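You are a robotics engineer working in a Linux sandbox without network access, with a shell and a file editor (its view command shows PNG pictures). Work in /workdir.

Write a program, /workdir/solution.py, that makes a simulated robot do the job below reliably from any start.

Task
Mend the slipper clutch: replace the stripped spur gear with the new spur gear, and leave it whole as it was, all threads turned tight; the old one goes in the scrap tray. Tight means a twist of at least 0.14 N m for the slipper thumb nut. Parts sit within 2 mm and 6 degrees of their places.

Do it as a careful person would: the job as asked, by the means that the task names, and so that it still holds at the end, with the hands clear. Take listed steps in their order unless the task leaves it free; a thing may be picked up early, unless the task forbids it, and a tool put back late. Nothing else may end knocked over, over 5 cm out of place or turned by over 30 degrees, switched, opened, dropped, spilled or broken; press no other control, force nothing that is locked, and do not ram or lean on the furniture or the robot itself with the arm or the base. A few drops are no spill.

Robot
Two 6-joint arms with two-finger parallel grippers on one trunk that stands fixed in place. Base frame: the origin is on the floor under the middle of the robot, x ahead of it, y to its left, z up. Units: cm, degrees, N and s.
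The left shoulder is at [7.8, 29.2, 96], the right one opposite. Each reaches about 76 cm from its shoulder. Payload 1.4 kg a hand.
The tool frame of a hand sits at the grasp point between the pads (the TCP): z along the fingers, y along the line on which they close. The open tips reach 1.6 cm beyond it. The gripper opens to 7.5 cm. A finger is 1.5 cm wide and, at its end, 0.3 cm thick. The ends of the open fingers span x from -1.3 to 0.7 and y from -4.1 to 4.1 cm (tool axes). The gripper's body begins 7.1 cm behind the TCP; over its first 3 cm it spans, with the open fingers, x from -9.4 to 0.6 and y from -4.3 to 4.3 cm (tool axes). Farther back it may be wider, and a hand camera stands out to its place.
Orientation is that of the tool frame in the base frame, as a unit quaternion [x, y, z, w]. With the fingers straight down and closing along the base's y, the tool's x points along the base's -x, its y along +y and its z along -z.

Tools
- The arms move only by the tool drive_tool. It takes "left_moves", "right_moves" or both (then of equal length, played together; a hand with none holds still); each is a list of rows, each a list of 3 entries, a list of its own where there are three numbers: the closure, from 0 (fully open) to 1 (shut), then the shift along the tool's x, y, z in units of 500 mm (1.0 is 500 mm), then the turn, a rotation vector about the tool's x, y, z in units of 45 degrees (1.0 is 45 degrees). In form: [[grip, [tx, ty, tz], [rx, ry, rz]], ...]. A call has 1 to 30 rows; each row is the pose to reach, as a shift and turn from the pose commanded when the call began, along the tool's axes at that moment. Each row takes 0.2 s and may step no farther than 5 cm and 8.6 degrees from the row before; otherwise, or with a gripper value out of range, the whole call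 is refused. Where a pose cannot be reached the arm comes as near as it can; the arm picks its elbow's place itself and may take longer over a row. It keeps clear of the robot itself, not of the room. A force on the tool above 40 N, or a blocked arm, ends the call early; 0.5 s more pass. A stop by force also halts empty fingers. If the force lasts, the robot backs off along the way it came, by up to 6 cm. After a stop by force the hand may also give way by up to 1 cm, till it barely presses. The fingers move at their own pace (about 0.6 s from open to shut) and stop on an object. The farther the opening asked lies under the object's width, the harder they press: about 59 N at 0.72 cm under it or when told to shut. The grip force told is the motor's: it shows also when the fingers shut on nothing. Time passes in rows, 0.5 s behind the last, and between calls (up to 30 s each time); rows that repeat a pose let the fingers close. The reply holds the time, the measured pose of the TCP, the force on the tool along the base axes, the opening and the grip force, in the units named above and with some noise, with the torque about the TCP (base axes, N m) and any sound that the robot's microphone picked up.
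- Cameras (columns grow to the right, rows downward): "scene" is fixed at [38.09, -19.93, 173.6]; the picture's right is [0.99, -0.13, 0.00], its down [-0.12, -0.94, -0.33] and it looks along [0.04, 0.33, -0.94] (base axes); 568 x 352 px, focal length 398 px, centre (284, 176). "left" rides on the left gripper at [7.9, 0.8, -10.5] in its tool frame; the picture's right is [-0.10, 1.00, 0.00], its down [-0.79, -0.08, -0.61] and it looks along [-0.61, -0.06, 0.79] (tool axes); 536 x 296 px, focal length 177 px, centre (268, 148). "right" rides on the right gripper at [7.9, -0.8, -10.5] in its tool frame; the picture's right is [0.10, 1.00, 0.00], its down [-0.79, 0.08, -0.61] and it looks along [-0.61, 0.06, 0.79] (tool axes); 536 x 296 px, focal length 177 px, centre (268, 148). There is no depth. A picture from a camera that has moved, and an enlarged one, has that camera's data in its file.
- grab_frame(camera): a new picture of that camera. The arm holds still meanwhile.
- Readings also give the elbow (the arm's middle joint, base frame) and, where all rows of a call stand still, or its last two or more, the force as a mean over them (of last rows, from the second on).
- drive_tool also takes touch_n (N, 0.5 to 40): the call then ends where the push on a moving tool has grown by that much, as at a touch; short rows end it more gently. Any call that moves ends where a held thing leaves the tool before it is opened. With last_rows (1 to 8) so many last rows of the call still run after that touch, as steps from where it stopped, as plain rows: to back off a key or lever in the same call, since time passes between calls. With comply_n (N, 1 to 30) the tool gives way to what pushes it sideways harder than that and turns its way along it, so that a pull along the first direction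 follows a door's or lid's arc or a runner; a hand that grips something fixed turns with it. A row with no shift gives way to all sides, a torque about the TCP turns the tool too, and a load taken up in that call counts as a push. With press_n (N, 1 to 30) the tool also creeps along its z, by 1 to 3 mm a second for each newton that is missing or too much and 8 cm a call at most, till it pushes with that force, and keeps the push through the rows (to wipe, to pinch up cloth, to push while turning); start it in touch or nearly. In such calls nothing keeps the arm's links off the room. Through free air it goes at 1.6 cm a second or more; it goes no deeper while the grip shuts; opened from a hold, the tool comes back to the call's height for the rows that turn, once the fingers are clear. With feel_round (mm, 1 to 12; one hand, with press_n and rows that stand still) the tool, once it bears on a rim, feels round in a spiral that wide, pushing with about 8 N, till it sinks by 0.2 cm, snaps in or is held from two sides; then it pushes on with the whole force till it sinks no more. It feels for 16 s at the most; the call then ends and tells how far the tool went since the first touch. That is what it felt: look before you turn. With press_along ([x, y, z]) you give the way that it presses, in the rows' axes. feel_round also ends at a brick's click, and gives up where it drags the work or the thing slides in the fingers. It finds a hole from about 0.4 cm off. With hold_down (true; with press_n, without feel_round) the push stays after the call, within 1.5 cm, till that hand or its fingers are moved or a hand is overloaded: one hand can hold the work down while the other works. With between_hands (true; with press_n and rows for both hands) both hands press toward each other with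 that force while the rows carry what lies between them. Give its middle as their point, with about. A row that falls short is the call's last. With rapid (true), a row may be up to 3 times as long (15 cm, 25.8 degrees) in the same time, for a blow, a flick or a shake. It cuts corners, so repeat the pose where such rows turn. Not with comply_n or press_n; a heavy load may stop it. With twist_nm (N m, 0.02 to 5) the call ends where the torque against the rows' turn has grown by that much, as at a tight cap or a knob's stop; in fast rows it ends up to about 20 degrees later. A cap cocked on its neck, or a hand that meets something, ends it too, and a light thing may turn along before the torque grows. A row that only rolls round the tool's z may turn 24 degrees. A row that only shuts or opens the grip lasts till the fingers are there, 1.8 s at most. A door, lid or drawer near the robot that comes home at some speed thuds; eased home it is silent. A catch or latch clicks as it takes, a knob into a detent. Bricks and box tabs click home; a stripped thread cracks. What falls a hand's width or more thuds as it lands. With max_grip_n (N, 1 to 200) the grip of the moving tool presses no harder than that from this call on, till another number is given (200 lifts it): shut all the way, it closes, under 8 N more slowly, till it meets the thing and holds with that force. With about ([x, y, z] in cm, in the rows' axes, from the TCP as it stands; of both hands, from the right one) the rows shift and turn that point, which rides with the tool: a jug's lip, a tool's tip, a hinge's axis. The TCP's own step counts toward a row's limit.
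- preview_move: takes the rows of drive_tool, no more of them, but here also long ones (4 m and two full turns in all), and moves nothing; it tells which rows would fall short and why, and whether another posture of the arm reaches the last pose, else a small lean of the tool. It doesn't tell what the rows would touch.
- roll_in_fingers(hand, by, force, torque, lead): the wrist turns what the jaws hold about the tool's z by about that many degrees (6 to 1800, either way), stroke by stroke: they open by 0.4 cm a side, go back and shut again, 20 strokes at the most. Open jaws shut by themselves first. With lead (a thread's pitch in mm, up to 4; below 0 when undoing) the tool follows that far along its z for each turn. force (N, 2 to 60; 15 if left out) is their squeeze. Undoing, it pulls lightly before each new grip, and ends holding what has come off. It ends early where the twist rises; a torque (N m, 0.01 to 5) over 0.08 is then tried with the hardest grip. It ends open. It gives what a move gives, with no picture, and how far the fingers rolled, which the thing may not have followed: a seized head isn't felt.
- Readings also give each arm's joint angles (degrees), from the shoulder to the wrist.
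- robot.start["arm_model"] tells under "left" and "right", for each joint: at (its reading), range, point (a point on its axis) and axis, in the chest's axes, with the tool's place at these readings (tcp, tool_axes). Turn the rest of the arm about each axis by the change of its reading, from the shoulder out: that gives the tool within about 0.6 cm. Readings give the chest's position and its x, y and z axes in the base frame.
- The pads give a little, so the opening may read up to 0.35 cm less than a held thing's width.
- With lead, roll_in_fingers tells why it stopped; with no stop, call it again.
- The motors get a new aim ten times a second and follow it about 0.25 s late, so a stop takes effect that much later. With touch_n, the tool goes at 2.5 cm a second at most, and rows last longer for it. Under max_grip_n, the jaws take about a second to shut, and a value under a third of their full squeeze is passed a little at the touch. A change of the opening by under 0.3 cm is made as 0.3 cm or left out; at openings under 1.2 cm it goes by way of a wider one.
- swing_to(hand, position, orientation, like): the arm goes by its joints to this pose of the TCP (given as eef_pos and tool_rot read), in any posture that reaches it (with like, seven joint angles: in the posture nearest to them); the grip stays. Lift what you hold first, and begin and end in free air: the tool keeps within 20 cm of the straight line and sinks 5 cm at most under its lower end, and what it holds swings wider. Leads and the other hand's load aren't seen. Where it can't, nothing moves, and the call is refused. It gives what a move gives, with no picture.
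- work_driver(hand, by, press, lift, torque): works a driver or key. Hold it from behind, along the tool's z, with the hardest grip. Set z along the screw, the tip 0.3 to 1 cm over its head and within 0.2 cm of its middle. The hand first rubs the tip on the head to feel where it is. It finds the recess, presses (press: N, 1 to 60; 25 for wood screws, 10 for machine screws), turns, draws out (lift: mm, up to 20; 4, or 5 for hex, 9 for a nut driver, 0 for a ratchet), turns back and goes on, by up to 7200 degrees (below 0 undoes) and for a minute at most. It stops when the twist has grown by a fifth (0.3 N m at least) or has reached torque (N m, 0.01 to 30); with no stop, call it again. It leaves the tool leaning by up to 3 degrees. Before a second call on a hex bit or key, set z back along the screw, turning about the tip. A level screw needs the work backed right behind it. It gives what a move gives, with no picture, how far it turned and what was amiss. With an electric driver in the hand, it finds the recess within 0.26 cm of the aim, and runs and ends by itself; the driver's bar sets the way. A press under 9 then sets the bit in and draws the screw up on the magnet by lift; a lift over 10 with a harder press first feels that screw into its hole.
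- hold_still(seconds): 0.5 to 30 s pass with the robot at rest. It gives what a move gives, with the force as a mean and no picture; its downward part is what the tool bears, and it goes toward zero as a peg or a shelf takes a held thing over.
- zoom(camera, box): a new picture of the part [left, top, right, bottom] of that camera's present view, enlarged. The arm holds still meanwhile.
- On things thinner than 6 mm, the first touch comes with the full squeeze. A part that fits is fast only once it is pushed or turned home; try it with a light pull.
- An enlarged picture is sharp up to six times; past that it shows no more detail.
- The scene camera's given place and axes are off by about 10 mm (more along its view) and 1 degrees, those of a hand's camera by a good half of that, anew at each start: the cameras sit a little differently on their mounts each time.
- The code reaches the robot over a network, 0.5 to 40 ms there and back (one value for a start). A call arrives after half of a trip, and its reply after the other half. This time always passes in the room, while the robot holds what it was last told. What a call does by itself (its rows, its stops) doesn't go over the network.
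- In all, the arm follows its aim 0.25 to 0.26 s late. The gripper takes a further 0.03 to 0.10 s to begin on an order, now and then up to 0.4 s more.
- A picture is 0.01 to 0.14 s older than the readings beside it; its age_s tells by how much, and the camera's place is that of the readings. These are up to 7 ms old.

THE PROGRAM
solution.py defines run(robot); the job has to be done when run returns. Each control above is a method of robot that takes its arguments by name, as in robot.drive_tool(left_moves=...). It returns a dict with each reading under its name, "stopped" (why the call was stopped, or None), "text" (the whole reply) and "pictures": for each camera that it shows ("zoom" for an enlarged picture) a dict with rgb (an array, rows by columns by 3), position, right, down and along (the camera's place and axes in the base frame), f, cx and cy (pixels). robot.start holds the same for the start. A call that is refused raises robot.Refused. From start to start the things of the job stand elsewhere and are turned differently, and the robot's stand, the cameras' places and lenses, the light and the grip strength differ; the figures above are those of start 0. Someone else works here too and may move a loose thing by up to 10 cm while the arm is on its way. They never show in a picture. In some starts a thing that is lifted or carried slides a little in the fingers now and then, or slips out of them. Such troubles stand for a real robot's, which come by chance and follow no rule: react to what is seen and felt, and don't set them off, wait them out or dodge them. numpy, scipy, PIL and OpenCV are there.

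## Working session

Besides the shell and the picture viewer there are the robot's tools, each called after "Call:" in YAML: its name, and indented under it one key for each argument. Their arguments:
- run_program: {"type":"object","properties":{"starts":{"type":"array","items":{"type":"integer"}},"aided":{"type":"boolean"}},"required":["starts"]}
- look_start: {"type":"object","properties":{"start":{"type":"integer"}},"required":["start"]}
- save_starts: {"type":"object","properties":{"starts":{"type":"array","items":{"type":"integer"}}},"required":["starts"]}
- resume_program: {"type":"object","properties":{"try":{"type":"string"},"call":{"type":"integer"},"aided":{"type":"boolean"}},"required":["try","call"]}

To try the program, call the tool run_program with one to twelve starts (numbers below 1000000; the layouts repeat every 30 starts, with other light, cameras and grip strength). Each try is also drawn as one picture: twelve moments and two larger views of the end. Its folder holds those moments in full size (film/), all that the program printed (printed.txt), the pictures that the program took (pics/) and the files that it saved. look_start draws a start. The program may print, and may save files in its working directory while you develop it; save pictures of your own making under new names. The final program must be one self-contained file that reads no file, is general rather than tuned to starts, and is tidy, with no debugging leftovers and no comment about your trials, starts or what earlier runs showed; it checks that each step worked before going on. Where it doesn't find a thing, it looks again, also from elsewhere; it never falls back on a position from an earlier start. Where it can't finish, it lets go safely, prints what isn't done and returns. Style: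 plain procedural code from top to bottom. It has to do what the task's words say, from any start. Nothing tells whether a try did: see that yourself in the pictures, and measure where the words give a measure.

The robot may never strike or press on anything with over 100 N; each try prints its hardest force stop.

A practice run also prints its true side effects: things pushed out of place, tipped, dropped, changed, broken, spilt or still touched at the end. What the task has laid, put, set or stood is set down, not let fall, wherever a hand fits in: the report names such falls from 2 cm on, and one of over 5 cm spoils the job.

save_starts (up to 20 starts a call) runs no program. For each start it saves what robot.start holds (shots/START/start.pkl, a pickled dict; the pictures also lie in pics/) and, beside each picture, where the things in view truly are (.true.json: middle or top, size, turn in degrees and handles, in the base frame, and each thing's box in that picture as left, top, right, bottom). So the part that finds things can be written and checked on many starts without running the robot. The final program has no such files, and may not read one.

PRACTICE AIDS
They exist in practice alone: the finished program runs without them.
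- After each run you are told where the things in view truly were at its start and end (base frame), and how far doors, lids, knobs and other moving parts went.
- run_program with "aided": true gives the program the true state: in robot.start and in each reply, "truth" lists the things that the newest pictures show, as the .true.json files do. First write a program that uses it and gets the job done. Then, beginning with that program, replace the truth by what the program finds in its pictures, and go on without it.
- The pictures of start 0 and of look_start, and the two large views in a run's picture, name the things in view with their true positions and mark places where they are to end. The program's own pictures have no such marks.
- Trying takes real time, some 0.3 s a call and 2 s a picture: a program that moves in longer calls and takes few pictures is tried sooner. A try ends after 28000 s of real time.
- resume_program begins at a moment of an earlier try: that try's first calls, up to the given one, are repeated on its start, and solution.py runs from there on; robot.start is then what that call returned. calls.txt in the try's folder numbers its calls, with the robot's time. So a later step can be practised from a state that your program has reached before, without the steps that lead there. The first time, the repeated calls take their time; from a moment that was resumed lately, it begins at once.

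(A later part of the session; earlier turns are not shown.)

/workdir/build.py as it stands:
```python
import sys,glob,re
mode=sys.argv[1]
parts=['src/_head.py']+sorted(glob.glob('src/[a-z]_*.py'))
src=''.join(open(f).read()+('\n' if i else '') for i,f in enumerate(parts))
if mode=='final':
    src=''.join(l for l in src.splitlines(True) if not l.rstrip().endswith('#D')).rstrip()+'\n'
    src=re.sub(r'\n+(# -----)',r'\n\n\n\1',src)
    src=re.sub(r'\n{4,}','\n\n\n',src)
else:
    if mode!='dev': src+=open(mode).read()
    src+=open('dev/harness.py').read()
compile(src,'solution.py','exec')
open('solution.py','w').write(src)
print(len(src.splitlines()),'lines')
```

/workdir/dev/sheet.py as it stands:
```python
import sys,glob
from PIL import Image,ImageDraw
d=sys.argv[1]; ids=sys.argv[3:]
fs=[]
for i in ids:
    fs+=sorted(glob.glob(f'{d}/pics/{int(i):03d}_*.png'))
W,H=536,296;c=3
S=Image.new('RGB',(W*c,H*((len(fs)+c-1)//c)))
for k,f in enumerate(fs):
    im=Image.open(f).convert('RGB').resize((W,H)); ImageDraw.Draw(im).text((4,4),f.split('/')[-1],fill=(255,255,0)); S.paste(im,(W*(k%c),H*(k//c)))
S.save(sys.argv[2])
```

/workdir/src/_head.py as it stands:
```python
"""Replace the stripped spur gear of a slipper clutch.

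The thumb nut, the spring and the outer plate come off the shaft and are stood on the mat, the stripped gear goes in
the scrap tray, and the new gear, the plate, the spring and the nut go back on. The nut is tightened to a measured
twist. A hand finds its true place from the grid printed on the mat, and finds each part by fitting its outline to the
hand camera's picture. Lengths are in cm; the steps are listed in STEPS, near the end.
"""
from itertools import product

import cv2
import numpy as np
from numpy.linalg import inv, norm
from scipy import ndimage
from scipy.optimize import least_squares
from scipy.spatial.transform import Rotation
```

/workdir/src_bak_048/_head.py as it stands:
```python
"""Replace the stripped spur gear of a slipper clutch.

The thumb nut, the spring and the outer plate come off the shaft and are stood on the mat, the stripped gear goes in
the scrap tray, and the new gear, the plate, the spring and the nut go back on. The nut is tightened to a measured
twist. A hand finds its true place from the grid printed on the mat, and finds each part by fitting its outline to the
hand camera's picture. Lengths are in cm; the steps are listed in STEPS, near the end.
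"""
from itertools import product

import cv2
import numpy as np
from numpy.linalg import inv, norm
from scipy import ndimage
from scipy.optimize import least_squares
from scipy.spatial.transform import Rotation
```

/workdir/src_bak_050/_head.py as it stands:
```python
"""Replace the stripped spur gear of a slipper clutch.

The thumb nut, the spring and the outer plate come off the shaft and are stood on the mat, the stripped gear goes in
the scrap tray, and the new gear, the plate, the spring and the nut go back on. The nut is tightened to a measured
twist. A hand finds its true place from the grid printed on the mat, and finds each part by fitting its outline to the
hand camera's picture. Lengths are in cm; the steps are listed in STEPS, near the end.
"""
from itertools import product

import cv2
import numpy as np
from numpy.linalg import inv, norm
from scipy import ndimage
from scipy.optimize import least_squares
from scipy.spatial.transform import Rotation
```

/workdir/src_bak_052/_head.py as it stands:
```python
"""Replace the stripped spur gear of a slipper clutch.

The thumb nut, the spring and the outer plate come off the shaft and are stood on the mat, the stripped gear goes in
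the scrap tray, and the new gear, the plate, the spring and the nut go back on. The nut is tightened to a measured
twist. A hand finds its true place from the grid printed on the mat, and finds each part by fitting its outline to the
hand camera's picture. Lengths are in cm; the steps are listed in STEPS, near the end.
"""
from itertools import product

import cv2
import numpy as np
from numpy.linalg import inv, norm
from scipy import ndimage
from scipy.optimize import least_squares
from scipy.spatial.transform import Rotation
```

Call:
run_program:
  starts: [324,325,326,327,328,329,330,331,332,333,334,335]

```text
start 324: the program ran to its end; ended at 714 s after 397 calls; force stops 0; side effects: none; picture: runs/053_start324/film.png
truly, at the start (base frame, cm): new spur gear middle [49.4, 1.0, 77.0], turned 22.0 degrees; outer slipper plate middle [48.6, 16.8, 84.5], turned -45.0 degrees; slipper thumb nut middle [48.6, 16.8, 86.9], turned -45.0 degrees; stripped spur gear middle [48.6, 16.8, 83.5], turned -45.0 degrees; scrap tray top [60.6, 7.6, 77.0], turned -45.0 degrees; transmission middle [46.9, 18.5, 81.9], turned -45.0 degrees; repair board middle [47.9, 16.1, 76.2], turned -45.0 degrees; scrap tray middle [60.6, 7.6, 77.8], turned -45.0 degrees
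truly, at the end (base frame, cm): new spur gear middle [48.6, 16.7, 83.5], turned 39.0 degrees; outer slipper plate middle [48.6, 16.7, 84.5], turned -12.0 degrees; slipper spring middle [48.6, 16.8, 85.7], turned -52.0 degrees; slipper thumb nut middle [48.6, 16.7, 86.9], turned -54.0 degrees; stripped spur gear middle [60.5, 7.5, 77.4], turned -36.0 degrees; scrap tray top [60.6, 7.5, 77.0], turned -45.0 degrees; transmission middle [46.9, 18.5, 81.9], turned -45.0 degrees; repair board middle [47.9, 16.0, 76.2], turned -45.0 degrees
The nut holds against a twist of 0.29 N m.

start 325: the program ran to its end; ended at 740 s after 400 calls; force stops 0; side effects: none; picture: runs/053_start325/film.png
truly, at the start (base frame, cm): new spur gear middle [45.1, 3.9, 77.0], turned 14.0 degrees; outer slipper plate middle [52.1, 13.2, 84.5], turned -45.0 degrees; slipper thumb nut middle [52.1, 13.2, 86.9], turned -45.0 degrees; stripped spur gear middle [52.1, 13.2, 83.5], turned -45.0 degrees; scrap tray top [59.6, -1.9, 77.0], turned 135.0 degrees; transmission middle [50.4, 14.9, 81.9], turned -45.0 degrees; repair board middle [51.4, 12.5, 76.2], turned -45.0 degrees; scrap tray middle [59.6, -1.9, 77.8], turned 135.0 degrees
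truly, at the end (base frame, cm): new spur gear middle [52.2, 13.2, 83.5], turned 46.0 degrees; outer slipper plate middle [52.2, 13.2, 84.5], turned -51.0 degrees; slipper spring middle [52.1, 13.2, 85.7], turned -61.0 degrees; slipper thumb nut middle [52.1, 13.2, 86.9], turned -57.0 degrees; stripped spur gear middle [59.3, -1.7, 77.4], turned -62.0 degrees; scrap tray top [59.6, -1.9, 77.0], turned 135.0 degrees; transmission middle [50.4, 14.9, 81.9], turned -45.0 degrees; repair board middle [51.4, 12.5, 76.2], turned -45.0 degrees
The nut holds against a twist of 0.29 N m.

start 326: the program ran to its end; ended at 708 s after 405 calls; force stops 0; side effects: none; picture: runs/053_start326/film.png
truly, at the start (base frame, cm): new spur gear middle [48.7, -12.7, 77.0], turned 121.0 degrees; outer slipper plate middle [45.0, 6.2, 84.5], turned -45.0 degrees; slipper thumb nut middle [45.0, 6.2, 86.9], turned -45.0 degrees; stripped spur gear middle [45.0, 6.2, 83.5], turned -45.0 degrees; scrap tray top [57.1, -3.0, 77.0], turned -45.0 degrees; transmission middle [43.3, 7.9, 81.9], turned -45.0 degrees; repair board middle [44.3, 5.4, 76.2], turned -45.0 degrees; scrap tray middle [57.1, -3.0, 77.8], turned -45.0 degrees
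truly, at the end (base frame, cm): new spur gear middle [45.1, 6.2, 83.5], turned 133.0 degrees; outer slipper plate middle [45.0, 6.2, 84.5], turned -48.0 degrees; slipper spring middle [45.0, 6.2, 85.7], turned -48.0 degrees; slipper thumb nut middle [45.1, 6.1, 86.9], turned -35.0 degrees; stripped spur gear middle [56.6, -3.0, 77.4], turned -25.0 degrees; scrap tray top [57.1, -3.0, 77.0], turned -45.0 degrees; transmission middle [43.4, 7.9, 81.9], turned -45.0 degrees; repair board middle [44.3, 5.4, 76.2], turned -45.0 degrees
The nut holds against a twist of 0.28 N m.

start 327: the program ran to its end; ended at 716 s after 414 calls; force stops 0; side effects: none; picture: runs/053_start327/film.png
truly, at the start (base frame, cm): new spur gear middle [42.6, 0.1, 77.0], turned 13.0 degrees; outer slipper plate middle [48.6, 9.7, 84.5], turned -45.0 degrees; slipper thumb nut middle [48.6, 9.7, 86.9], turned -45.0 degrees; stripped spur gear middle [48.6, 9.7, 83.5], turned -45.0 degrees; scrap tray top [52.5, -8.8, 77.0], turned -150.0 degrees; transmission middle [46.9, 11.4, 81.9], turned -45.0 degrees; repair board middle [47.9, 9.0, 76.2], turned -45.0 degrees; scrap tray middle [52.5, -8.8, 77.8], turned -150.0 degrees
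truly, at the end (base frame, cm): new spur gear middle [48.6, 9.7, 83.5], turned -23.0 degrees; outer slipper plate middle [48.6, 9.7, 84.5], turned -47.0 degrees; slipper spring middle [48.6, 9.7, 85.7], turned -48.0 degrees; slipper thumb nut middle [48.6, 9.7, 86.9], turned -62.0 degrees; stripped spur gear middle [52.8, -8.9, 77.4], turned -45.0 degrees; scrap tray top [52.6, -8.8, 77.0], turned -150.0 degrees; transmission middle [46.9, 11.4, 81.9], turned -45.0 degrees; repair board middle [47.9, 9.0, 76.2], turned -45.0 degrees
The nut holds against a twist of 0.28 N m.

start 328: the program ran to its end; ended at 722 s after 413 calls; force stops 0; side effects: none; picture: runs/053_start328/film.png
truly, at the start (base frame, cm): new spur gear middle [43.1, 3.9, 77.0], turned -17.0 degrees; outer slipper plate middle [52.1, 13.2, 84.5], turned -45.0 degrees; slipper thumb nut middle [52.1, 13.2, 86.9], turned -45.0 degrees; stripped spur gear middle [52.1, 13.2, 83.5], turned -45.0 degrees; scrap tray top [64.1, 4.0, 77.0], turned -45.0 degrees; transmission middle [50.4, 14.9, 81.9], turned -45.0 degrees; repair board middle [51.4, 12.5, 76.2], turned -45.0 degrees
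truly, at the end (base frame, cm): new spur gear middle [52.1, 13.2, 83.5], turned 40.0 degrees; outer slipper plate middle [52.1, 13.2, 84.5], turned -48.0 degrees; slipper spring middle [52.1, 13.2, 85.7], turned -37.0 degrees; slipper thumb nut middle [52.1, 13.2, 86.9], turned -65.0 degrees; stripped spur gear middle [63.9, 3.9, 77.4], turned -66.0 degrees; scrap tray top [64.1, 4.0, 77.0], turned -45.0 degrees; transmission middle [50.4, 14.9, 81.9], turned -45.0 degrees; repair board middle [51.4, 12.5, 76.2], turned -45.0 degrees
Setback: the spring is not where it was
The nut holds against a twist of 0.31 N m.

start 329: the program ran to its end; ended at 690 s after 397 calls; force stops 0; side effects: none; picture: runs/053_start329/film.png
truly, at the start (base frame, cm): new spur gear middle [51.2, -3.0, 77.0], turned -44.0 degrees; outer slipper plate middle [48.6, 16.8, 84.5], turned -45.0 degrees; slipper thumb nut middle [48.6, 16.8, 86.9], turned -45.0 degrees; stripped spur gear middle [48.6, 16.8, 83.5], turned -45.0 degrees; scrap tray top [60.6, 7.6, 77.0], turned -45.0 degrees; transmission middle [46.9, 18.5, 81.9], turned -45.0 degrees; repair board middle [47.9, 16.1, 76.2], turned -45.0 degrees; scrap tray middle [60.6, 7.6, 77.8], turned -45.0 degrees
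truly, at the end (base frame, cm): new spur gear middle [48.6, 16.7, 83.5], turned -27.0 degrees; outer slipper plate middle [48.6, 16.7, 84.5], turned -8.0 degrees; slipper spring middle [48.6, 16.7, 85.7], turned -69.0 degrees; slipper thumb nut middle [48.6, 16.7, 86.9], turned -42.0 degrees; stripped spur gear middle [60.5, 7.3, 77.4], turned -36.0 degrees; scrap tray top [60.6, 7.5, 77.0], turned -45.0 degrees; transmission middle [46.9, 18.5, 81.9], turned -45.0 degrees; repair board middle [47.9, 16.0, 76.2], turned -45.0 degrees
The nut holds against a twist of 0.20 N m.

start 330: the program ran to its end; ended at 698 s after 406 calls; force stops 0; side effects: none; picture: runs/053_start330/film.png
truly, at the start (base frame, cm): inner slipper plate middle [45.0, 13.2, 82.7], turned -45.0 degrees; new spur gear middle [44.3, -4.8, 77.0], turned -91.0 degrees; outer slipper plate middle [45.0, 13.2, 84.5], turned -45.0 degrees; slipper thumb nut middle [45.0, 13.2, 86.9], turned -45.0 degrees; stripped spur gear middle [45.0, 13.2, 83.5], turned -45.0 degrees; scrap tray top [57.1, 4.0, 77.0], turned -45.0 degrees; transmission middle [43.3, 14.9, 81.9], turned -45.0 degrees; repair board middle [44.3, 12.5, 76.2], turned -45.0 degrees; slipper leaflet middle [65.8, 34.5, 88.3], turned -56.0 degrees; scrap tray middle [57.1, 4.0, 77.8], turned -45.0 degrees
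truly, at the end (base frame, cm): inner slipper plate middle [45.1, 13.2, 82.7], turned -47.0 degrees; new spur gear middle [45.1, 13.2, 83.5], turned -74.0 degrees; outer slipper plate middle [45.1, 13.2, 84.5], turned -48.0 degrees; slipper spring middle [45.1, 13.2, 85.7], turned -64.0 degrees; slipper thumb nut middle [45.1, 13.2, 86.9], turned -60.0 degrees; stripped spur gear middle [56.9, 3.8, 77.4], turned -22.0 degrees; scrap tray top [57.1, 4.0, 77.0], turned -45.0 degrees; transmission middle [43.4, 14.9, 81.9], turned -45.0 degrees; repair board middle [44.3, 12.5, 76.2], turned -45.0 degrees
Setback: the spring is not where it was
The nut holds against a twist of 0.27 N m.

start 331: the program ran to its end; ended at 748 s after 444 calls; force stops 0; side effects: none; picture: runs/053_start331/film.png
truly, at the start (base frame, cm): new spur gear middle [52.2, -5.0, 77.0], turned 128.0 degrees; outer slipper plate middle [48.6, 9.7, 84.5], turned -45.0 degrees; slipper thumb nut middle [48.6, 9.7, 86.9], turned -45.0 degrees; stripped spur gear middle [48.6, 9.7, 83.5], turned -45.0 degrees; scrap tray top [60.6, 0.5, 77.0], turned -45.0 degrees; transmission middle [46.9, 11.4, 81.9], turned -45.0 degrees; repair board middle [47.9, 9.0, 76.2], turned -45.0 degrees; slipper leaflet middle [68.5, 27.7, 88.3], turned -54.0 degrees; scrap tray middle [60.6, 0.5, 77.8], turned -45.0 degrees
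truly, at the end (base frame, cm): inner slipper plate middle [48.6, 9.7, 82.7], turned -46.0 degrees; new spur gear middle [48.6, 9.7, 83.5], turned 86.0 degrees; outer slipper plate middle [48.6, 9.7, 84.5], turned -44.0 degrees; slipper spring middle [48.6, 9.7, 85.7], turned -51.0 degrees; slipper thumb nut middle [48.6, 9.7, 86.9], turned -40.0 degrees; stripped spur gear middle [60.8, 0.2, 77.4], turned -15.0 degrees; scrap tray top [60.6, 0.5, 77.0], turned -45.0 degrees; transmission middle [46.9, 11.4, 81.9], turned -45.0 degrees; repair board middle [47.9, 9.0, 76.2], turned -45.0 degrees; slipper leaflet middle [68.5, 27.7, 88.3], turned -54.0 degrees
Setback: the fingers missed the new gear
The nut holds against a twist of 0.28 N m.

start 332: the program ran to its end; ended at 679 s after 394 calls; force stops 0; side effects: none; picture: runs/053_start332/film.png
truly, at the start (base frame, cm): new spur gear middle [47.9, 12.0, 77.0], turned 145.0 degrees; outer slipper plate middle [52.1, 20.3, 84.5], turned -45.0 degrees; slipper thumb nut middle [52.1, 20.3, 86.9], turned -45.0 degrees; stripped spur gear middle [52.1, 20.3, 83.5], turned -45.0 degrees; scrap tray top [64.1, 11.1, 77.0], turned -45.0 degrees; transmission middle [50.4, 22.0, 81.9], turned -45.0 degrees; repair board middle [51.4, 19.6, 76.2], turned -45.0 degrees; scrap tray middle [64.1, 11.1, 77.8], turned -45.0 degrees
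truly, at the end (base frame, cm): new spur gear middle [52.2, 20.3, 83.5], turned 159.0 degrees; outer slipper plate middle [52.2, 20.3, 84.5], turned -11.0 degrees; slipper spring middle [52.2, 20.3, 85.7], turned -51.0 degrees; slipper thumb nut middle [52.1, 20.3, 86.9], turned -58.0 degrees; stripped spur gear middle [63.9, 11.0, 77.4], turned -33.0 degrees; scrap tray top [64.2, 11.1, 77.0], turned -45.0 degrees; transmission middle [50.4, 22.0, 81.9], turned -45.0 degrees; repair board middle [51.4, 19.6, 76.2], turned -45.0 degrees
The nut holds against a twist of 0.30 N m.

start 333: the program ran to its end; ended at 666 s after 388 calls; force stops 0; side effects: none; picture: runs/053_start333/film.png
truly, at the start (base frame, cm): new spur gear middle [31.5, 10.0, 77.0], turned -51.0 degrees; outer slipper plate middle [41.5, 16.8, 84.5], turned -45.0 degrees; slipper thumb nut middle [41.5, 16.8, 86.9], turned -45.0 degrees; stripped spur gear middle [41.5, 16.8, 83.5], turned -45.0 degrees; scrap tray top [53.5, 7.6, 77.0], turned -45.0 degrees; transmission middle [39.8, 18.5, 81.9], turned -45.0 degrees; repair board middle [40.8, 16.1, 76.2], turned -45.0 degrees; scrap tray middle [53.5, 7.6, 77.8], turned -45.0 degrees; slipper leaflet middle [62.9, 37.4, 88.3], turned -52.0 degrees
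truly, at the end (base frame, cm): new spur gear middle [41.6, 16.8, 83.5], turned -55.0 degrees; outer slipper plate middle [41.6, 16.8, 84.5], turned -48.0 degrees; slipper spring middle [41.6, 16.8, 85.7], turned -44.0 degrees; slipper thumb nut middle [41.5, 16.7, 86.9], turned -20.0 degrees; stripped spur gear middle [53.3, 7.6, 77.4], turned -25.0 degrees; scrap tray top [53.5, 7.6, 77.0], turned -45.0 degrees; transmission middle [39.8, 18.5, 81.9], turned -45.0 degrees; repair board middle [40.8, 16.0, 76.2], turned -45.0 degrees; slipper leaflet middle [62.9, 37.4, 88.3], turned -52.0 degrees; scrap tray middle [53.5, 7.6, 77.8], turned -45.0 degrees
The nut holds against a twist of 0.29 N m.

start 334: the program ran to its end; ended at 676 s after 401 calls; force stops 0; side effects: none; picture: runs/053_start334/film.png
truly, at the start (base frame, cm): new spur gear middle [56.6, 21.8, 77.0], turned 108.0 degrees; outer slipper plate middle [48.6, 16.8, 84.5], turned -45.0 degrees; slipper thumb nut middle [48.6, 16.8, 86.9], turned -45.0 degrees; stripped spur gear middle [48.6, 16.8, 83.5], turned -45.0 degrees; scrap tray top [60.6, 7.6, 77.0], turned -45.0 degrees; transmission middle [46.9, 18.5, 81.9], turned -45.0 degrees; repair board middle [47.9, 16.1, 76.2], turned -45.0 degrees; scrap tray middle [60.6, 7.6, 77.8], turned -45.0 degrees; slipper leaflet middle [68.9, 37.4, 88.3], turned -42.0 degrees
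truly, at the end (base frame, cm): inner slipper plate middle [48.6, 16.7, 82.7], turned -47.0 degrees; new spur gear middle [48.6, 16.8, 83.5], turned 80.0 degrees; outer slipper plate middle [48.6, 16.8, 84.5], turned -48.0 degrees; slipper spring middle [48.6, 16.7, 85.7], turned -61.0 degrees; slipper thumb nut middle [48.6, 16.8, 86.9], turned -49.0 degrees; stripped spur gear middle [60.5, 7.8, 77.4], turned -32.0 degrees; scrap tray top [60.6, 7.6, 77.0], turned -45.0 degrees; transmission middle [46.9, 18.5, 81.9], turned -45.0 degrees; repair board middle [47.9, 16.0, 76.2], turned -45.0 degrees
Setback: the new gear is not where it was
The nut holds against a twist of 0.28 N m.

start 335: the program ran to its end; ended at 722 s after 422 calls; force stops 0; side effects: none; picture: runs/053_start335/film.png
truly, at the start (base frame, cm): new spur gear middle [46.8, 1.7, 77.0], turned 116.0 degrees; outer slipper plate middle [52.1, 13.2, 84.5], turned -45.0 degrees; slipper thumb nut middle [52.1, 13.2, 86.9], turned -45.0 degrees; stripped spur gear middle [52.1, 13.2, 83.5], turned -45.0 degrees; scrap tray top [64.1, 4.0, 77.0], turned -45.0 degrees; transmission middle [50.4, 14.9, 81.9], turned -45.0 degrees; repair board middle [51.4, 12.5, 76.2], turned -45.0 degrees
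truly, at the end (base frame, cm): new spur gear middle [52.1, 13.2, 83.5], turned 121.0 degrees; outer slipper plate middle [52.2, 13.2, 84.5], turned -56.0 degrees; slipper spring middle [52.1, 13.2, 85.7], turned -43.0 degrees; slipper thumb nut middle [52.1, 13.2, 86.9], turned -72.0 degrees; stripped spur gear middle [63.7, 4.0, 77.4], turned -22.0 degrees; scrap tray top [64.1, 4.0, 77.0], turned -45.0 degrees; transmission middle [50.4, 14.9, 81.9], turned -45.0 degrees; repair board middle [51.4, 12.5, 76.2], turned -45.0 degrees
Setback: the old gear is not on the shaft
The nut holds against a twist of 0.28 N m.
```

View /workdir/runs/053_start335/film.png

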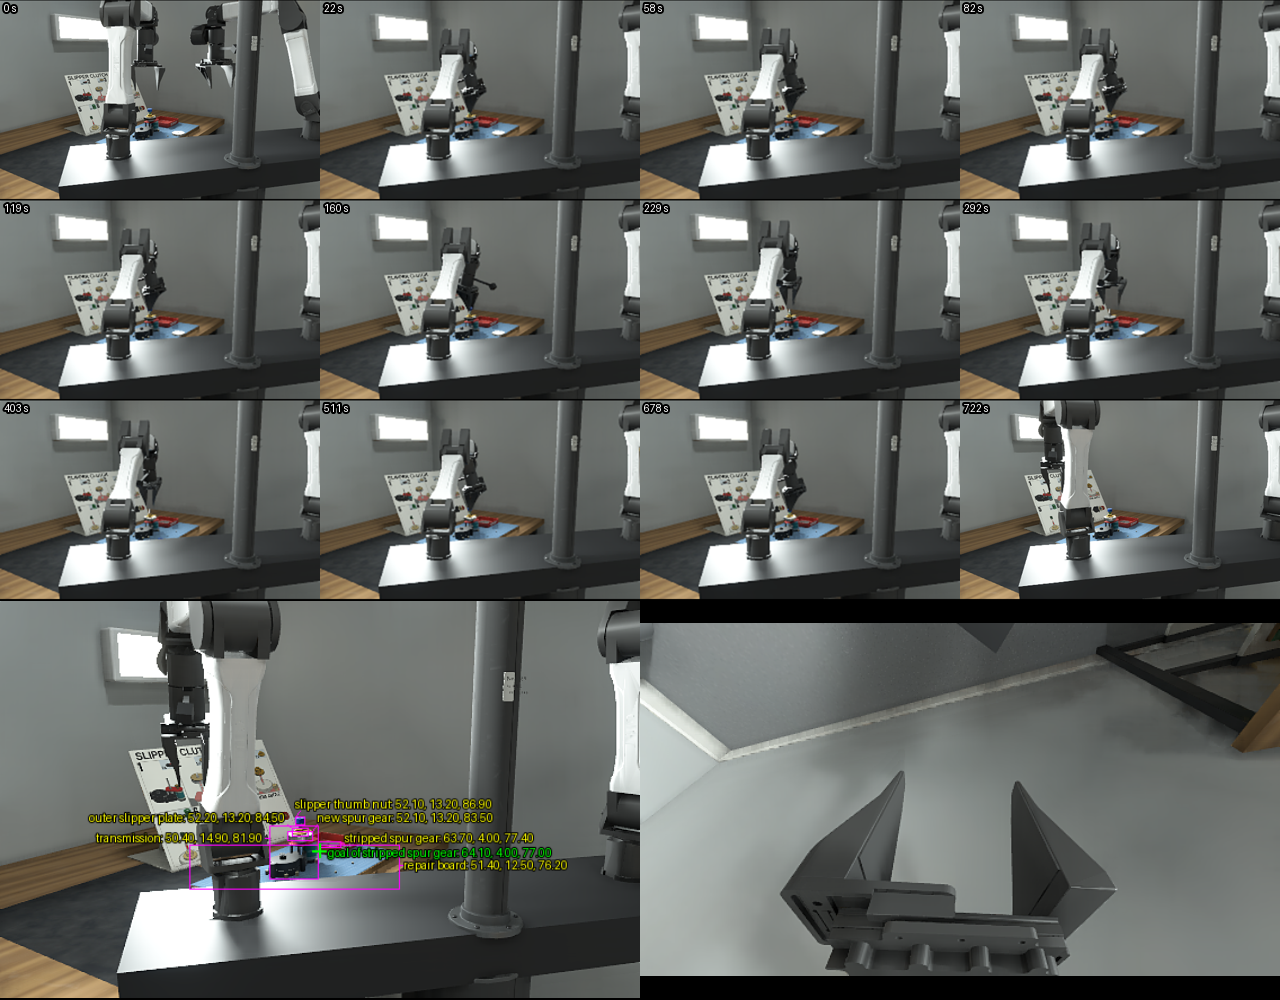

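```bash
cd /workdir; ls runs/053_start335 runs/053_start335/film; awk '$1>=145 && $1<=185' runs/053_start335/calls.txt | tr '\n' ';'; echo; ls runs/053_start335/pics | grep png | tr '\n' ' '
```

```text
runs/053_start335:
calls.txt
film
film.png
pics
printed.txt
solution.py

runs/053_start335/film:
00_0s.png
01_22s.png
02_58s.png
03_82s.png
04_119s.png
05_160s.png
06_229s.png
07_292s.png
08_403s.png
09_511s.png
10_678s.png
11_722s.png
145 269.4 s drive_tool;146 269.5 s zoom;147 270.2 s preview_move;148 276.0 s drive_tool;149 276.0 s zoom;150 276.1 s zoom;151 278.5 s drive_tool;152 279.2 s drive_tool;153 280.1 s drive_tool;154 281.6 s drive_tool;155 281.6 s zoom;156 281.7 s zoom;157 282.8 s swing_to;158 282.8 s preview_move;159 283.8 s drive_tool;160 286.5 s drive_tool;161 286.5 s zoom;162 286.6 s zoom;163 287.8 s swing_to;164 288.5 s swing_to;165 289.7 s preview_move;166 292.2 s drive_tool;167 292.2 s zoom;168 292.3 s zoom;169 293.3 s swing_to;170 294.4 s preview_move;171 295.1 s drive_tool;172 297.7 s drive_tool;173 297.7 s zoom;174 297.7 s zoom;175 301.6 s drive_tool;176 302.6 s drive_tool;177 303.3 s drive_tool;178 304.4 s drive_tool;179 304.4 s zoom;180 304.5 s zoom;181 307.5 s drive_tool;182 307.5 s zoom;183 308.5 s preview_move;184 315.2 s drive_tool;185 318.7 s drive_tool;
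000_left.png 000_right.png 000_scene.png 005_zoom.png 007_zoom.png 008_zoom.png 009_left.png 015_zoom.png 016_left.png 017_zoom.png 023_zoom.png 024_zoom.png 115_zoom.png 116_zoom.png 117_zoom.png 118_zoom.png 120_zoom.png 121_zoom.png 123_zoom.png 127_zoom.png 128_zoom.png 133_zoom.png 134_zoom.png 140_zoom.png 141_zoom.png 146_zoom.png 147_zoom.png 149_zoom.png 153_zoom.png 154_zoom.png 159_zoom.png 160_zoom.png 165_zoom.png 166_zoom.png 175_zoom.png 176_zoom.png 178_zoom.png 182_zoom.png 183_zoom.png 188_zoom.png 189_zoom.png 194_zoom.png 195_zoom.png 201_zoom.png 202_zoom.png 207_zoom.png 208_zoom.png 213_zoom.png 214_zoom.png 216_zoom.png 221_zoom.png 222_left.png 224_zoom.png 225_zoom.png 231_zoom.png 232_zoom.png 237_zoom.png 238_zoom.png 247_zoom.png 248_zoom.png 251_zoom.png 254_zoom.png 255_zoom.png 256_zoom.png 259_zoom.png 260_zoom.png 262_zoom.png 263_zoom.png 268_zoom.png 269_zoom.png 275_zoom.png 276_zoom.png 280_zoom.png 281_zoom.png 283_zoom.png 286_zoom.png 287_zoom.png 288_zoom.png 292_zoom.png 294_zoom.png 297_zoom.png 299_zoom.png 301_zoom.png 302_zoom.png 304_zoom.png 305_zoom.png 310_zoom.png 311_zoom.png 317_zoom.png 318_zoom.png 325_zoom.png 326_zoom.png 328_zoom.png 331_zoom.png 332_zoom.png 333_zoom.png 337_zoom.png 338_zoom.png 340_zoom.png 341_zoom.png 346_zoom.png 347_zoom.png 352_zoom.png 353_zoom.png 357_zoom.png 358_zoom.png 361_zoom.png 364_zoom.png 365_zoom.png 366_zoom.png 369_zoom.png 370_zoom.png 372_zoom.png 373_zoom.png 469_zoom.png 470_zoom.png 
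```

```bash
cd /workdir && python3 dev/sheet.py runs/053_start335 pics/m.png 201 202 207 208 213 214 216 469 470
```

```text
(no output)
```

View /workdir/pics/m.png

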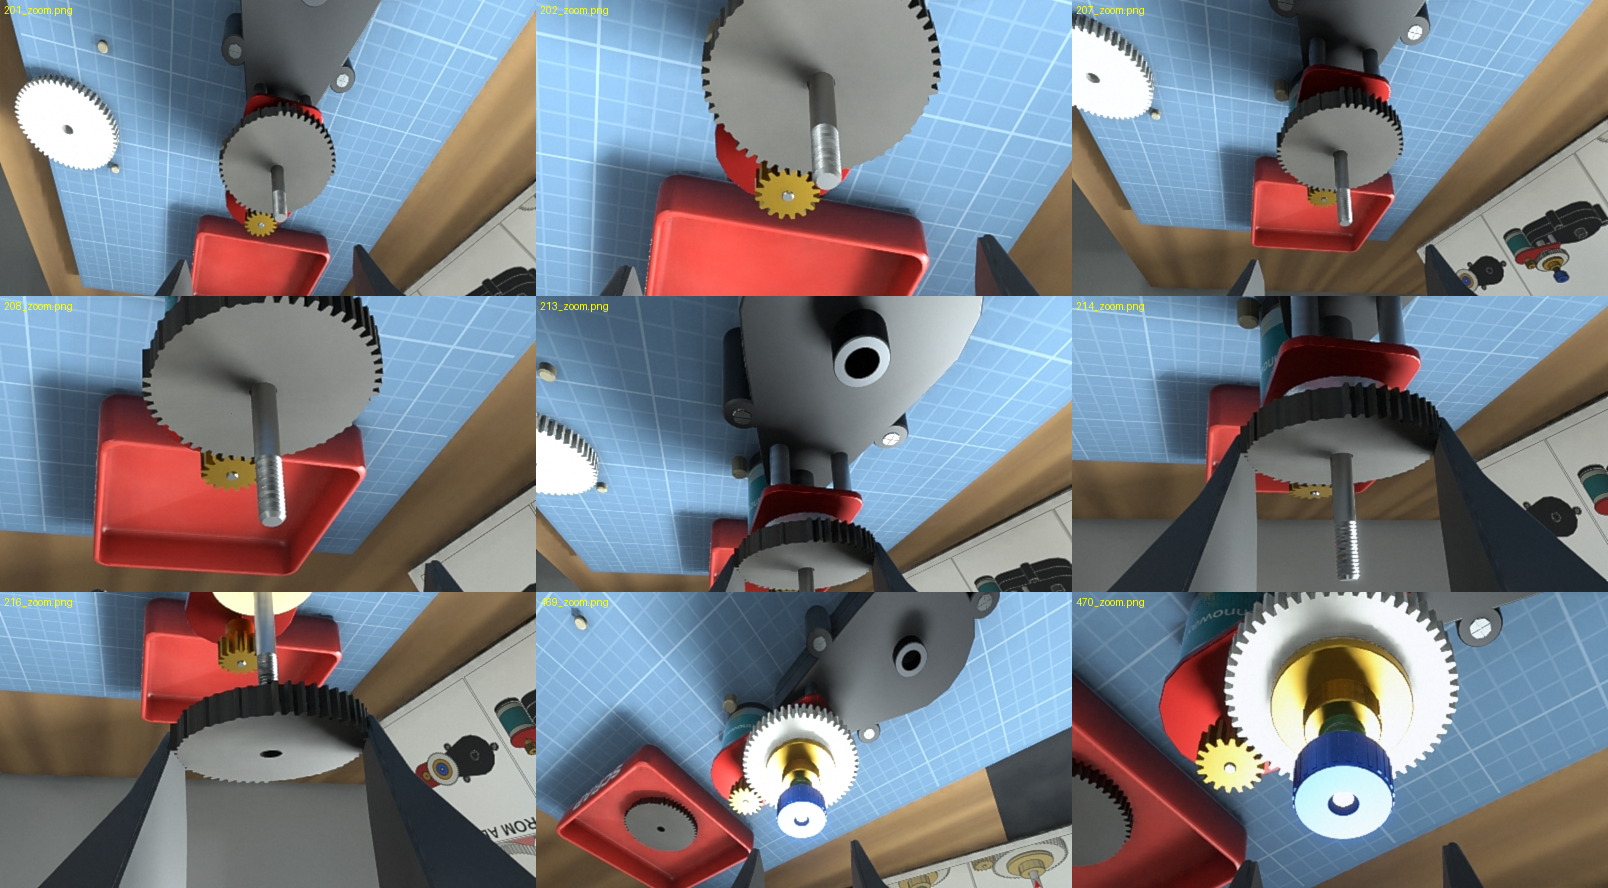

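```bash
cd /workdir && python3 build.py dev
```

```text
2058 lines
```

Call:
run_program:
  starts: [335,331,336,337,338,339,340,341,342,343,344,345]
  aided: true

```text
start 335: the program ran to its end; ended at 732 s after 430 calls; force stops 0; side effects: none; picture: runs/054_start335/film.png
truly, at the start (base frame, cm): new spur gear middle [46.8, 1.7, 77.0], turned 116.0 degrees; outer slipper plate middle [52.1, 13.2, 84.5], turned -45.0 degrees; slipper thumb nut middle [52.1, 13.2, 86.9], turned -45.0 degrees; stripped spur gear middle [52.1, 13.2, 83.5], turned -45.0 degrees; scrap tray top [64.1, 4.0, 77.0], turned -45.0 degrees; transmission middle [50.4, 14.9, 81.9], turned -45.0 degrees; repair board middle [51.4, 12.5, 76.2], turned -45.0 degrees
truly, at the end (base frame, cm): new spur gear middle [52.1, 13.3, 83.5], turned 143.0 degrees; outer slipper plate middle [52.1, 13.2, 84.5], turned -56.0 degrees; slipper spring middle [52.1, 13.3, 85.7], turned -51.0 degrees; slipper thumb nut middle [52.1, 13.2, 86.9], turned -71.0 degrees; stripped spur gear middle [63.7, 4.3, 77.4], turned -15.0 degrees; scrap tray top [64.1, 4.0, 77.0], turned -45.0 degrees; transmission middle [50.4, 15.0, 81.9], turned -45.0 degrees; repair board middle [51.4, 12.5, 76.2], turned -45.0 degrees
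Setback: the plate is not where it was
The nut holds against a twist of 0.27 N m.

start 331: the program ran to its end; ended at 729 s after 423 calls; force stops 0; side effects: none; picture: runs/054_start331/film.png
truly, at the start (base frame, cm): new spur gear middle [52.2, -5.0, 77.0], turned 128.0 degrees; outer slipper plate middle [48.6, 9.7, 84.5], turned -45.0 degrees; slipper thumb nut middle [48.6, 9.7, 86.9], turned -45.0 degrees; stripped spur gear middle [48.6, 9.7, 83.5], turned -45.0 degrees; scrap tray top [60.6, 0.5, 77.0], turned -45.0 degrees; transmission middle [46.9, 11.4, 81.9], turned -45.0 degrees; repair board middle [47.9, 9.0, 76.2], turned -45.0 degrees; slipper leaflet middle [68.5, 27.7, 88.3], turned -54.0 degrees; scrap tray middle [60.6, 0.5, 77.8], turned -45.0 degrees
truly, at the end (base frame, cm): inner slipper plate middle [48.6, 9.7, 82.7], turned -47.0 degrees; new spur gear middle [48.6, 9.7, 83.5], turned 106.0 degrees; outer slipper plate middle [48.6, 9.7, 84.5], turned -49.0 degrees; slipper spring middle [48.6, 9.6, 85.7], turned -59.0 degrees; slipper thumb nut middle [48.6, 9.7, 86.9], turned -65.0 degrees; stripped spur gear middle [60.5, 0.5, 77.4], turned -26.0 degrees; scrap tray top [60.6, 0.5, 77.0], turned -45.0 degrees; transmission middle [46.9, 11.4, 81.9], turned -45.0 degrees; repair board middle [47.9, 9.0, 76.2], turned -45.0 degrees
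Setback: the new gear is not where it was
The nut holds against a twist of 0.30 N m.

start 336: the program ran to its end; ended at 699 s after 408 calls; force stops 0; side effects: none; picture: runs/054_start336/film.png
truly, at the start (base frame, cm): new spur gear middle [39.4, -6.9, 77.0], turned -72.0 degrees; outer slipper plate middle [45.0, 6.2, 84.5], turned -45.0 degrees; slipper thumb nut middle [45.0, 6.2, 86.9], turned -45.0 degrees; stripped spur gear middle [45.0, 6.2, 83.5], turned -45.0 degrees; scrap tray top [57.1, -3.0, 77.0], turned -45.0 degrees; transmission middle [43.3, 7.9, 81.9], turned -45.0 degrees; repair board middle [44.3, 5.4, 76.2], turned -45.0 degrees; scrap tray middle [57.1, -3.0, 77.8], turned -45.0 degrees; slipper leaflet middle [71.1, 22.4, 88.3], turned -50.0 degrees
truly, at the end (base frame, cm): new spur gear middle [45.1, 6.1, 83.5], turned -85.0 degrees; outer slipper plate middle [45.1, 6.1, 84.5], turned -46.0 degrees; slipper spring middle [45.1, 6.1, 85.7], turned -47.0 degrees; slipper thumb nut middle [45.0, 6.2, 86.9], turned -37.0 degrees; stripped spur gear middle [56.9, -3.1, 77.4], turned -16.0 degrees; scrap tray top [57.1, -3.0, 77.0], turned -45.0 degrees; transmission middle [43.3, 7.9, 81.9], turned -45.0 degrees; repair board middle [44.3, 5.4, 76.2], turned -45.0 degrees
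The nut holds against a twist of 0.27 N m.

start 337: the program ran to its end; ended at 726 s after 420 calls; force stops 0; side effects: none; picture: runs/054_start337/film.png
truly, at the start (base frame, cm): inner slipper plate middle [52.1, 20.3, 82.7], turned -45.0 degrees; new spur gear middle [41.9, 14.2, 77.0], turned 113.0 degrees; outer slipper plate middle [52.1, 20.3, 84.5], turned -45.0 degrees; slipper thumb nut middle [52.1, 20.3, 86.9], turned -45.0 degrees; stripped spur gear middle [52.1, 20.3, 83.5], turned -45.0 degrees; scrap tray top [64.1, 11.1, 77.0], turned -45.0 degrees; transmission middle [50.4, 22.0, 81.9], turned -45.0 degrees; repair board middle [51.4, 19.6, 76.2], turned -45.0 degrees; scrap tray middle [64.1, 11.1, 77.8], turned -45.0 degrees
truly, at the end (base frame, cm): inner slipper plate middle [52.2, 20.3, 82.7], turned -46.0 degrees; new spur gear middle [52.2, 20.3, 83.5], turned 86.0 degrees; outer slipper plate middle [52.2, 20.3, 84.5], turned -50.0 degrees; slipper spring middle [52.2, 20.3, 85.7], turned -39.0 degrees; slipper thumb nut middle [52.2, 20.3, 86.9], turned 84.0 degrees; stripped spur gear middle [63.7, 11.2, 77.4], turned -35.0 degrees; scrap tray top [64.1, 11.1, 77.0], turned -45.0 degrees; transmission middle [50.5, 22.0, 81.9], turned -45.0 degrees; repair board middle [51.4, 19.6, 76.2], turned -45.0 degrees
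The nut holds against a twist of 0.30 N m.

start 338: the program ran to its end; ended at 779 s after 470 calls; force stops 0; side effects: none; picture: runs/054_start338/film.png
truly, at the start (base frame, cm): inner slipper plate middle [52.1, 13.2, 82.7], turned -45.0 degrees; new spur gear middle [46.0, -0.7, 76.9], turned -140.0 degrees; outer slipper plate middle [52.1, 13.2, 84.5], turned -45.0 degrees; slipper thumb nut middle [52.1, 13.2, 86.9], turned -45.0 degrees; stripped spur gear middle [52.1, 13.2, 83.5], turned -45.0 degrees; scrap tray top [64.1, 4.0, 77.0], turned -45.0 degrees; transmission middle [50.4, 14.9, 81.9], turned -45.0 degrees; repair board middle [51.4, 12.5, 76.2], turned -45.0 degrees; scrap tray middle [64.1, 4.0, 77.8], turned -45.0 degrees
truly, at the end (base frame, cm): inner slipper plate middle [52.2, 13.2, 82.7], turned -47.0 degrees; new spur gear middle [52.2, 13.2, 83.5], turned -60.0 degrees; outer slipper plate middle [52.2, 13.2, 84.5], turned -49.0 degrees; slipper spring middle [52.1, 13.2, 85.7], turned -62.0 degrees; slipper thumb nut middle [52.1, 13.2, 86.9], turned -58.0 degrees; stripped spur gear middle [63.5, 4.6, 77.4], turned -97.0 degrees; transmission middle [50.4, 14.9, 81.9], turned -45.0 degrees; repair board middle [51.4, 12.5, 76.2], turned -45.0 degrees
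Setback: the spring is not where it was
The nut holds against a twist of 0.28 N m.

start 339: the program ran to its end; ended at 685 s after 400 calls; force stops 0; side effects: none; picture: runs/054_start339/film.png
truly, at the start (base frame, cm): new spur gear middle [42.1, 0.1, 77.0], turned -108.0 degrees; outer slipper plate middle [41.5, 16.8, 84.5], turned -45.0 degrees; slipper thumb nut middle [41.5, 16.8, 86.9], turned -45.0 degrees; stripped spur gear middle [41.5, 16.8, 83.5], turned -45.0 degrees; scrap tray top [53.5, 7.6, 77.0], turned -45.0 degrees; transmission middle [39.8, 18.5, 81.9], turned -45.0 degrees; repair board middle [40.8, 16.1, 76.2], turned -45.0 degrees; scrap tray middle [53.5, 7.6, 77.8], turned -45.0 degrees; slipper leaflet middle [60.6, 38.4, 88.3], turned -39.0 degrees
truly, at the end (base frame, cm): new spur gear middle [41.6, 16.8, 83.5], turned -84.0 degrees; outer slipper plate middle [41.6, 16.7, 84.5], turned -37.0 degrees; slipper spring middle [41.5, 16.7, 85.7], turned -13.0 degrees; slipper thumb nut middle [41.5, 16.8, 86.9], turned -36.0 degrees; stripped spur gear middle [53.8, 7.6, 77.4], turned -35.0 degrees; scrap tray top [53.5, 7.6, 77.0], turned -45.0 degrees; transmission middle [39.8, 18.5, 81.9], turned -45.0 degrees; repair board middle [40.8, 16.0, 76.2], turned -45.0 degrees; slipper leaflet middle [60.6, 38.4, 88.3], turned -39.0 degrees
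The nut holds against a twist of 0.29 N m.

start 340: the program ran to its end; ended at 697 s after 401 calls; force stops 0; side effects: none; picture: runs/054_start340/film.png
truly, at the start (base frame, cm): new spur gear middle [42.3, -13.2, 76.4], turned -80.0 degrees; outer slipper plate middle [45.0, 6.2, 84.5], turned -45.0 degrees; slipper thumb nut middle [45.0, 6.2, 86.9], turned -45.0 degrees; stripped spur gear middle [45.0, 6.2, 83.5], turned -45.0 degrees; scrap tray top [57.1, -3.0, 77.0], turned -45.0 degrees; transmission middle [43.3, 7.9, 81.9], turned -45.0 degrees; repair board middle [44.3, 5.4, 76.2], turned -45.0 degrees; scrap tray middle [57.1, -3.0, 77.8], turned -45.0 degrees
truly, at the end (base frame, cm): new spur gear middle [45.1, 6.1, 83.5], turned -47.0 degrees; outer slipper plate middle [45.1, 6.1, 84.5], turned -32.0 degrees; slipper spring middle [45.1, 6.1, 85.7], turned -46.0 degrees; slipper thumb nut middle [45.1, 6.1, 86.9], turned -32.0 degrees; stripped spur gear middle [57.1, -3.2, 77.4], turned -21.0 degrees; scrap tray top [57.1, -3.1, 77.0], turned -45.0 degrees; transmission middle [43.4, 7.9, 81.9], turned -45.0 degrees; repair board middle [44.3, 5.4, 76.2], turned -45.0 degrees
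The nut holds against a twist of 0.30 N m.

start 341: the program ran to its end; ended at 713 s after 411 calls; force stops 0; side effects: none; picture: runs/054_start341/film.png
truly, at the start (base frame, cm): inner slipper plate middle [45.0, 13.2, 82.7], turned -45.0 degrees; new spur gear middle [42.6, -2.9, 77.0], turned 66.0 degrees; outer slipper plate middle [45.0, 13.2, 84.5], turned -45.0 degrees; slipper thumb nut middle [45.0, 13.2, 86.9], turned -45.0 degrees; stripped spur gear middle [45.0, 13.2, 83.5], turned -45.0 degrees; scrap tray top [57.1, 4.0, 77.0], turned -45.0 degrees; transmission middle [43.3, 14.9, 81.9], turned -45.0 degrees; repair board middle [44.3, 12.5, 76.2], turned -45.0 degrees; scrap tray middle [57.1, 4.0, 77.8], turned -45.0 degrees; slipper leaflet middle [62.1, 39.3, 88.3], turned -62.0 degrees
truly, at the end (base frame, cm): inner slipper plate middle [45.1, 13.2, 82.7], turned -47.0 degrees; new spur gear middle [45.1, 13.2, 83.5], turned 88.0 degrees; outer slipper plate middle [45.1, 13.2, 84.5], turned -60.0 degrees; slipper spring middle [45.1, 13.2, 85.7], turned -45.0 degrees; slipper thumb nut middle [45.1, 13.2, 86.9], turned -52.0 degrees; stripped spur gear middle [56.8, 3.9, 77.4], turned -25.0 degrees; scrap tray top [57.1, 4.0, 77.0], turned -45.0 degrees; transmission middle [43.4, 14.9, 81.9], turned -45.0 degrees; repair board middle [44.3, 12.5, 76.2], turned -45.0 degrees; slipper leaflet middle [62.1, 39.3, 88.3], turned -62.0 degrees
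The nut holds against a twist of 0.27 N m.

start 342: the program ran to its end; ended at 701 s after 416 calls; force stops 0; side effects: none; picture: runs/054_start342/film.png
truly, at the start (base frame, cm): new spur gear middle [47.7, -6.3, 77.0], turned 21.0 degrees; outer slipper plate middle [45.0, 13.2, 84.5], turned -45.0 degrees; slipper thumb nut middle [45.0, 13.2, 86.9], turned -45.0 degrees; stripped spur gear middle [45.0, 13.2, 83.5], turned -45.0 degrees; scrap tray top [57.1, 4.0, 77.0], turned -45.0 degrees; transmission middle [43.3, 14.9, 81.9], turned -45.0 degrees; repair board middle [44.3, 12.5, 76.2], turned -45.0 degrees; scrap tray middle [57.1, 4.0, 77.8], turned -45.0 degrees; slipper leaflet middle [65.5, 36.3, 88.3], turned -55.0 degrees
truly, at the end (base frame, cm): new spur gear middle [45.1, 13.2, 83.5], turned 32.0 degrees; outer slipper plate middle [45.1, 13.2, 84.5], turned -48.0 degrees; slipper spring middle [45.1, 13.2, 85.7], turned -36.0 degrees; slipper thumb nut middle [45.1, 13.2, 86.9], turned -71.0 degrees; stripped spur gear middle [57.0, 3.8, 77.4], turned -25.0 degrees; scrap tray top [57.1, 4.0, 77.0], turned -45.0 degrees; transmission middle [43.4, 14.9, 81.9], turned -45.0 degrees; repair board middle [44.3, 12.5, 76.2], turned -45.0 degrees
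The nut holds against a twist of 0.30 N m.

start 343: the program ran to its end; ended at 692 s after 416 calls; force stops 0; side effects: none; picture: runs/054_start343/film.png
truly, at the start (base frame, cm): new spur gear middle [35.2, -2.4, 77.0], turned -140.0 degrees; outer slipper plate middle [38.0, 13.2, 84.5], turned -45.0 degrees; slipper thumb nut middle [38.0, 13.2, 86.9], turned -45.0 degrees; stripped spur gear middle [38.0, 13.2, 83.5], turned -45.0 degrees; scrap tray top [50.0, 4.0, 77.0], turned -45.0 degrees; transmission middle [36.3, 14.9, 81.9], turned -45.0 degrees; repair board middle [37.3, 12.5, 76.2], turned -45.0 degrees; slipper leaflet middle [55.7, 40.3, 88.3], turned -49.0 degrees; scrap tray middle [50.0, 4.0, 77.8], turned -45.0 degrees
truly, at the end (base frame, cm): inner slipper plate middle [38.0, 13.2, 82.7], turned -47.0 degrees; new spur gear middle [38.0, 13.2, 83.5], turned -54.0 degrees; outer slipper plate middle [38.0, 13.2, 84.5], turned -70.0 degrees; slipper spring middle [38.0, 13.2, 85.7], turned -47.0 degrees; slipper thumb nut middle [38.0, 13.2, 86.9], turned -38.0 degrees; stripped spur gear middle [49.8, 4.1, 77.4], turned -65.0 degrees; scrap tray top [50.0, 4.0, 77.0], turned -45.0 degrees; transmission middle [36.3, 14.9, 81.9], turned -45.0 degrees; slipper leaflet middle [55.7, 40.3, 88.3], turned -49.0 degrees; repair board middle [37.3, 12.5, 76.2], turned -45.0 degrees; scrap tray middle [50.0, 4.0, 77.8], turned -45.0 degrees
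Setback: the new gear is not where it was
The nut holds against a twist of 0.27 N m.

start 344: the program ran to its end; ended at 684 s after 389 calls; force stops 0; side effects: none; picture: runs/054_start344/film.png
truly, at the start (base frame, cm): new spur gear middle [37.2, -13.2, 76.9], turned 80.0 degrees; outer slipper plate middle [41.5, 2.6, 84.5], turned -45.0 degrees; slipper thumb nut middle [41.5, 2.6, 86.9], turned -45.0 degrees; stripped spur gear middle [41.5, 2.6, 83.5], turned -45.0 degrees; scrap tray top [53.5, -6.6, 77.0], turned -45.0 degrees; transmission middle [39.8, 4.3, 81.9], turned -45.0 degrees; repair board middle [40.8, 1.9, 76.2], turned -45.0 degrees; scrap tray middle [53.5, -6.6, 77.8], turned -45.0 degrees; slipper leaflet middle [62.6, 27.8, 88.3], turned -36.0 degrees
truly, at the end (base frame, cm): new spur gear middle [41.5, 2.6, 83.5], turned 121.0 degrees; outer slipper plate middle [41.5, 2.6, 84.5], turned -40.0 degrees; slipper spring middle [41.5, 2.7, 85.7], turned -54.0 degrees; slipper thumb nut middle [41.5, 2.6, 86.9], turned -41.0 degrees; stripped spur gear middle [53.2, -6.3, 77.4], turned -45.0 degrees; scrap tray top [53.5, -6.6, 77.0], turned -45.0 degrees; transmission middle [39.8, 4.3, 81.9], turned -45.0 degrees; repair board middle [40.8, 1.9, 76.2], turned -45.0 degrees; slipper leaflet middle [62.6, 27.8, 88.3], turned -36.0 degrees
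The nut holds against a twist of 0.28 N m.

start 345: the program ran to its end; ended at 708 s after 392 calls; force stops 0; side effects: none; picture: runs/054_start345/film.png
truly, at the start (base frame, cm): new spur gear middle [36.8, 2.7, 77.0], turned 69.0 degrees; outer slipper plate middle [45.0, 6.2, 84.5], turned -45.0 degrees; slipper thumb nut middle [45.0, 6.2, 86.9], turned -45.0 degrees; stripped spur gear middle [45.0, 6.2, 83.5], turned -45.0 degrees; scrap tray top [57.1, -3.0, 77.0], turned -45.0 degrees; transmission middle [43.3, 7.9, 81.9], turned -45.0 degrees; repair board middle [44.3, 5.4, 76.2], turned -45.0 degrees; scrap tray middle [57.1, -3.0, 77.8], turned -45.0 degrees
truly, at the end (base frame, cm): new spur gear middle [45.1, 6.1, 83.5], turned 126.0 degrees; outer slipper plate middle [45.1, 6.1, 84.5], turned -46.0 degrees; slipper spring middle [45.0, 6.2, 85.7], turned -42.0 degrees; slipper thumb nut middle [45.1, 6.1, 86.9], turned -49.0 degrees; stripped spur gear middle [56.7, -2.9, 77.4], turned -16.0 degrees; scrap tray top [57.1, -3.1, 77.0], turned -45.0 degrees; transmission middle [43.4, 7.9, 81.9], turned -45.0 degrees; repair board middle [44.3, 5.4, 76.2], turned -45.0 degrees
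The nut holds against a twist of 0.28 N m.
```

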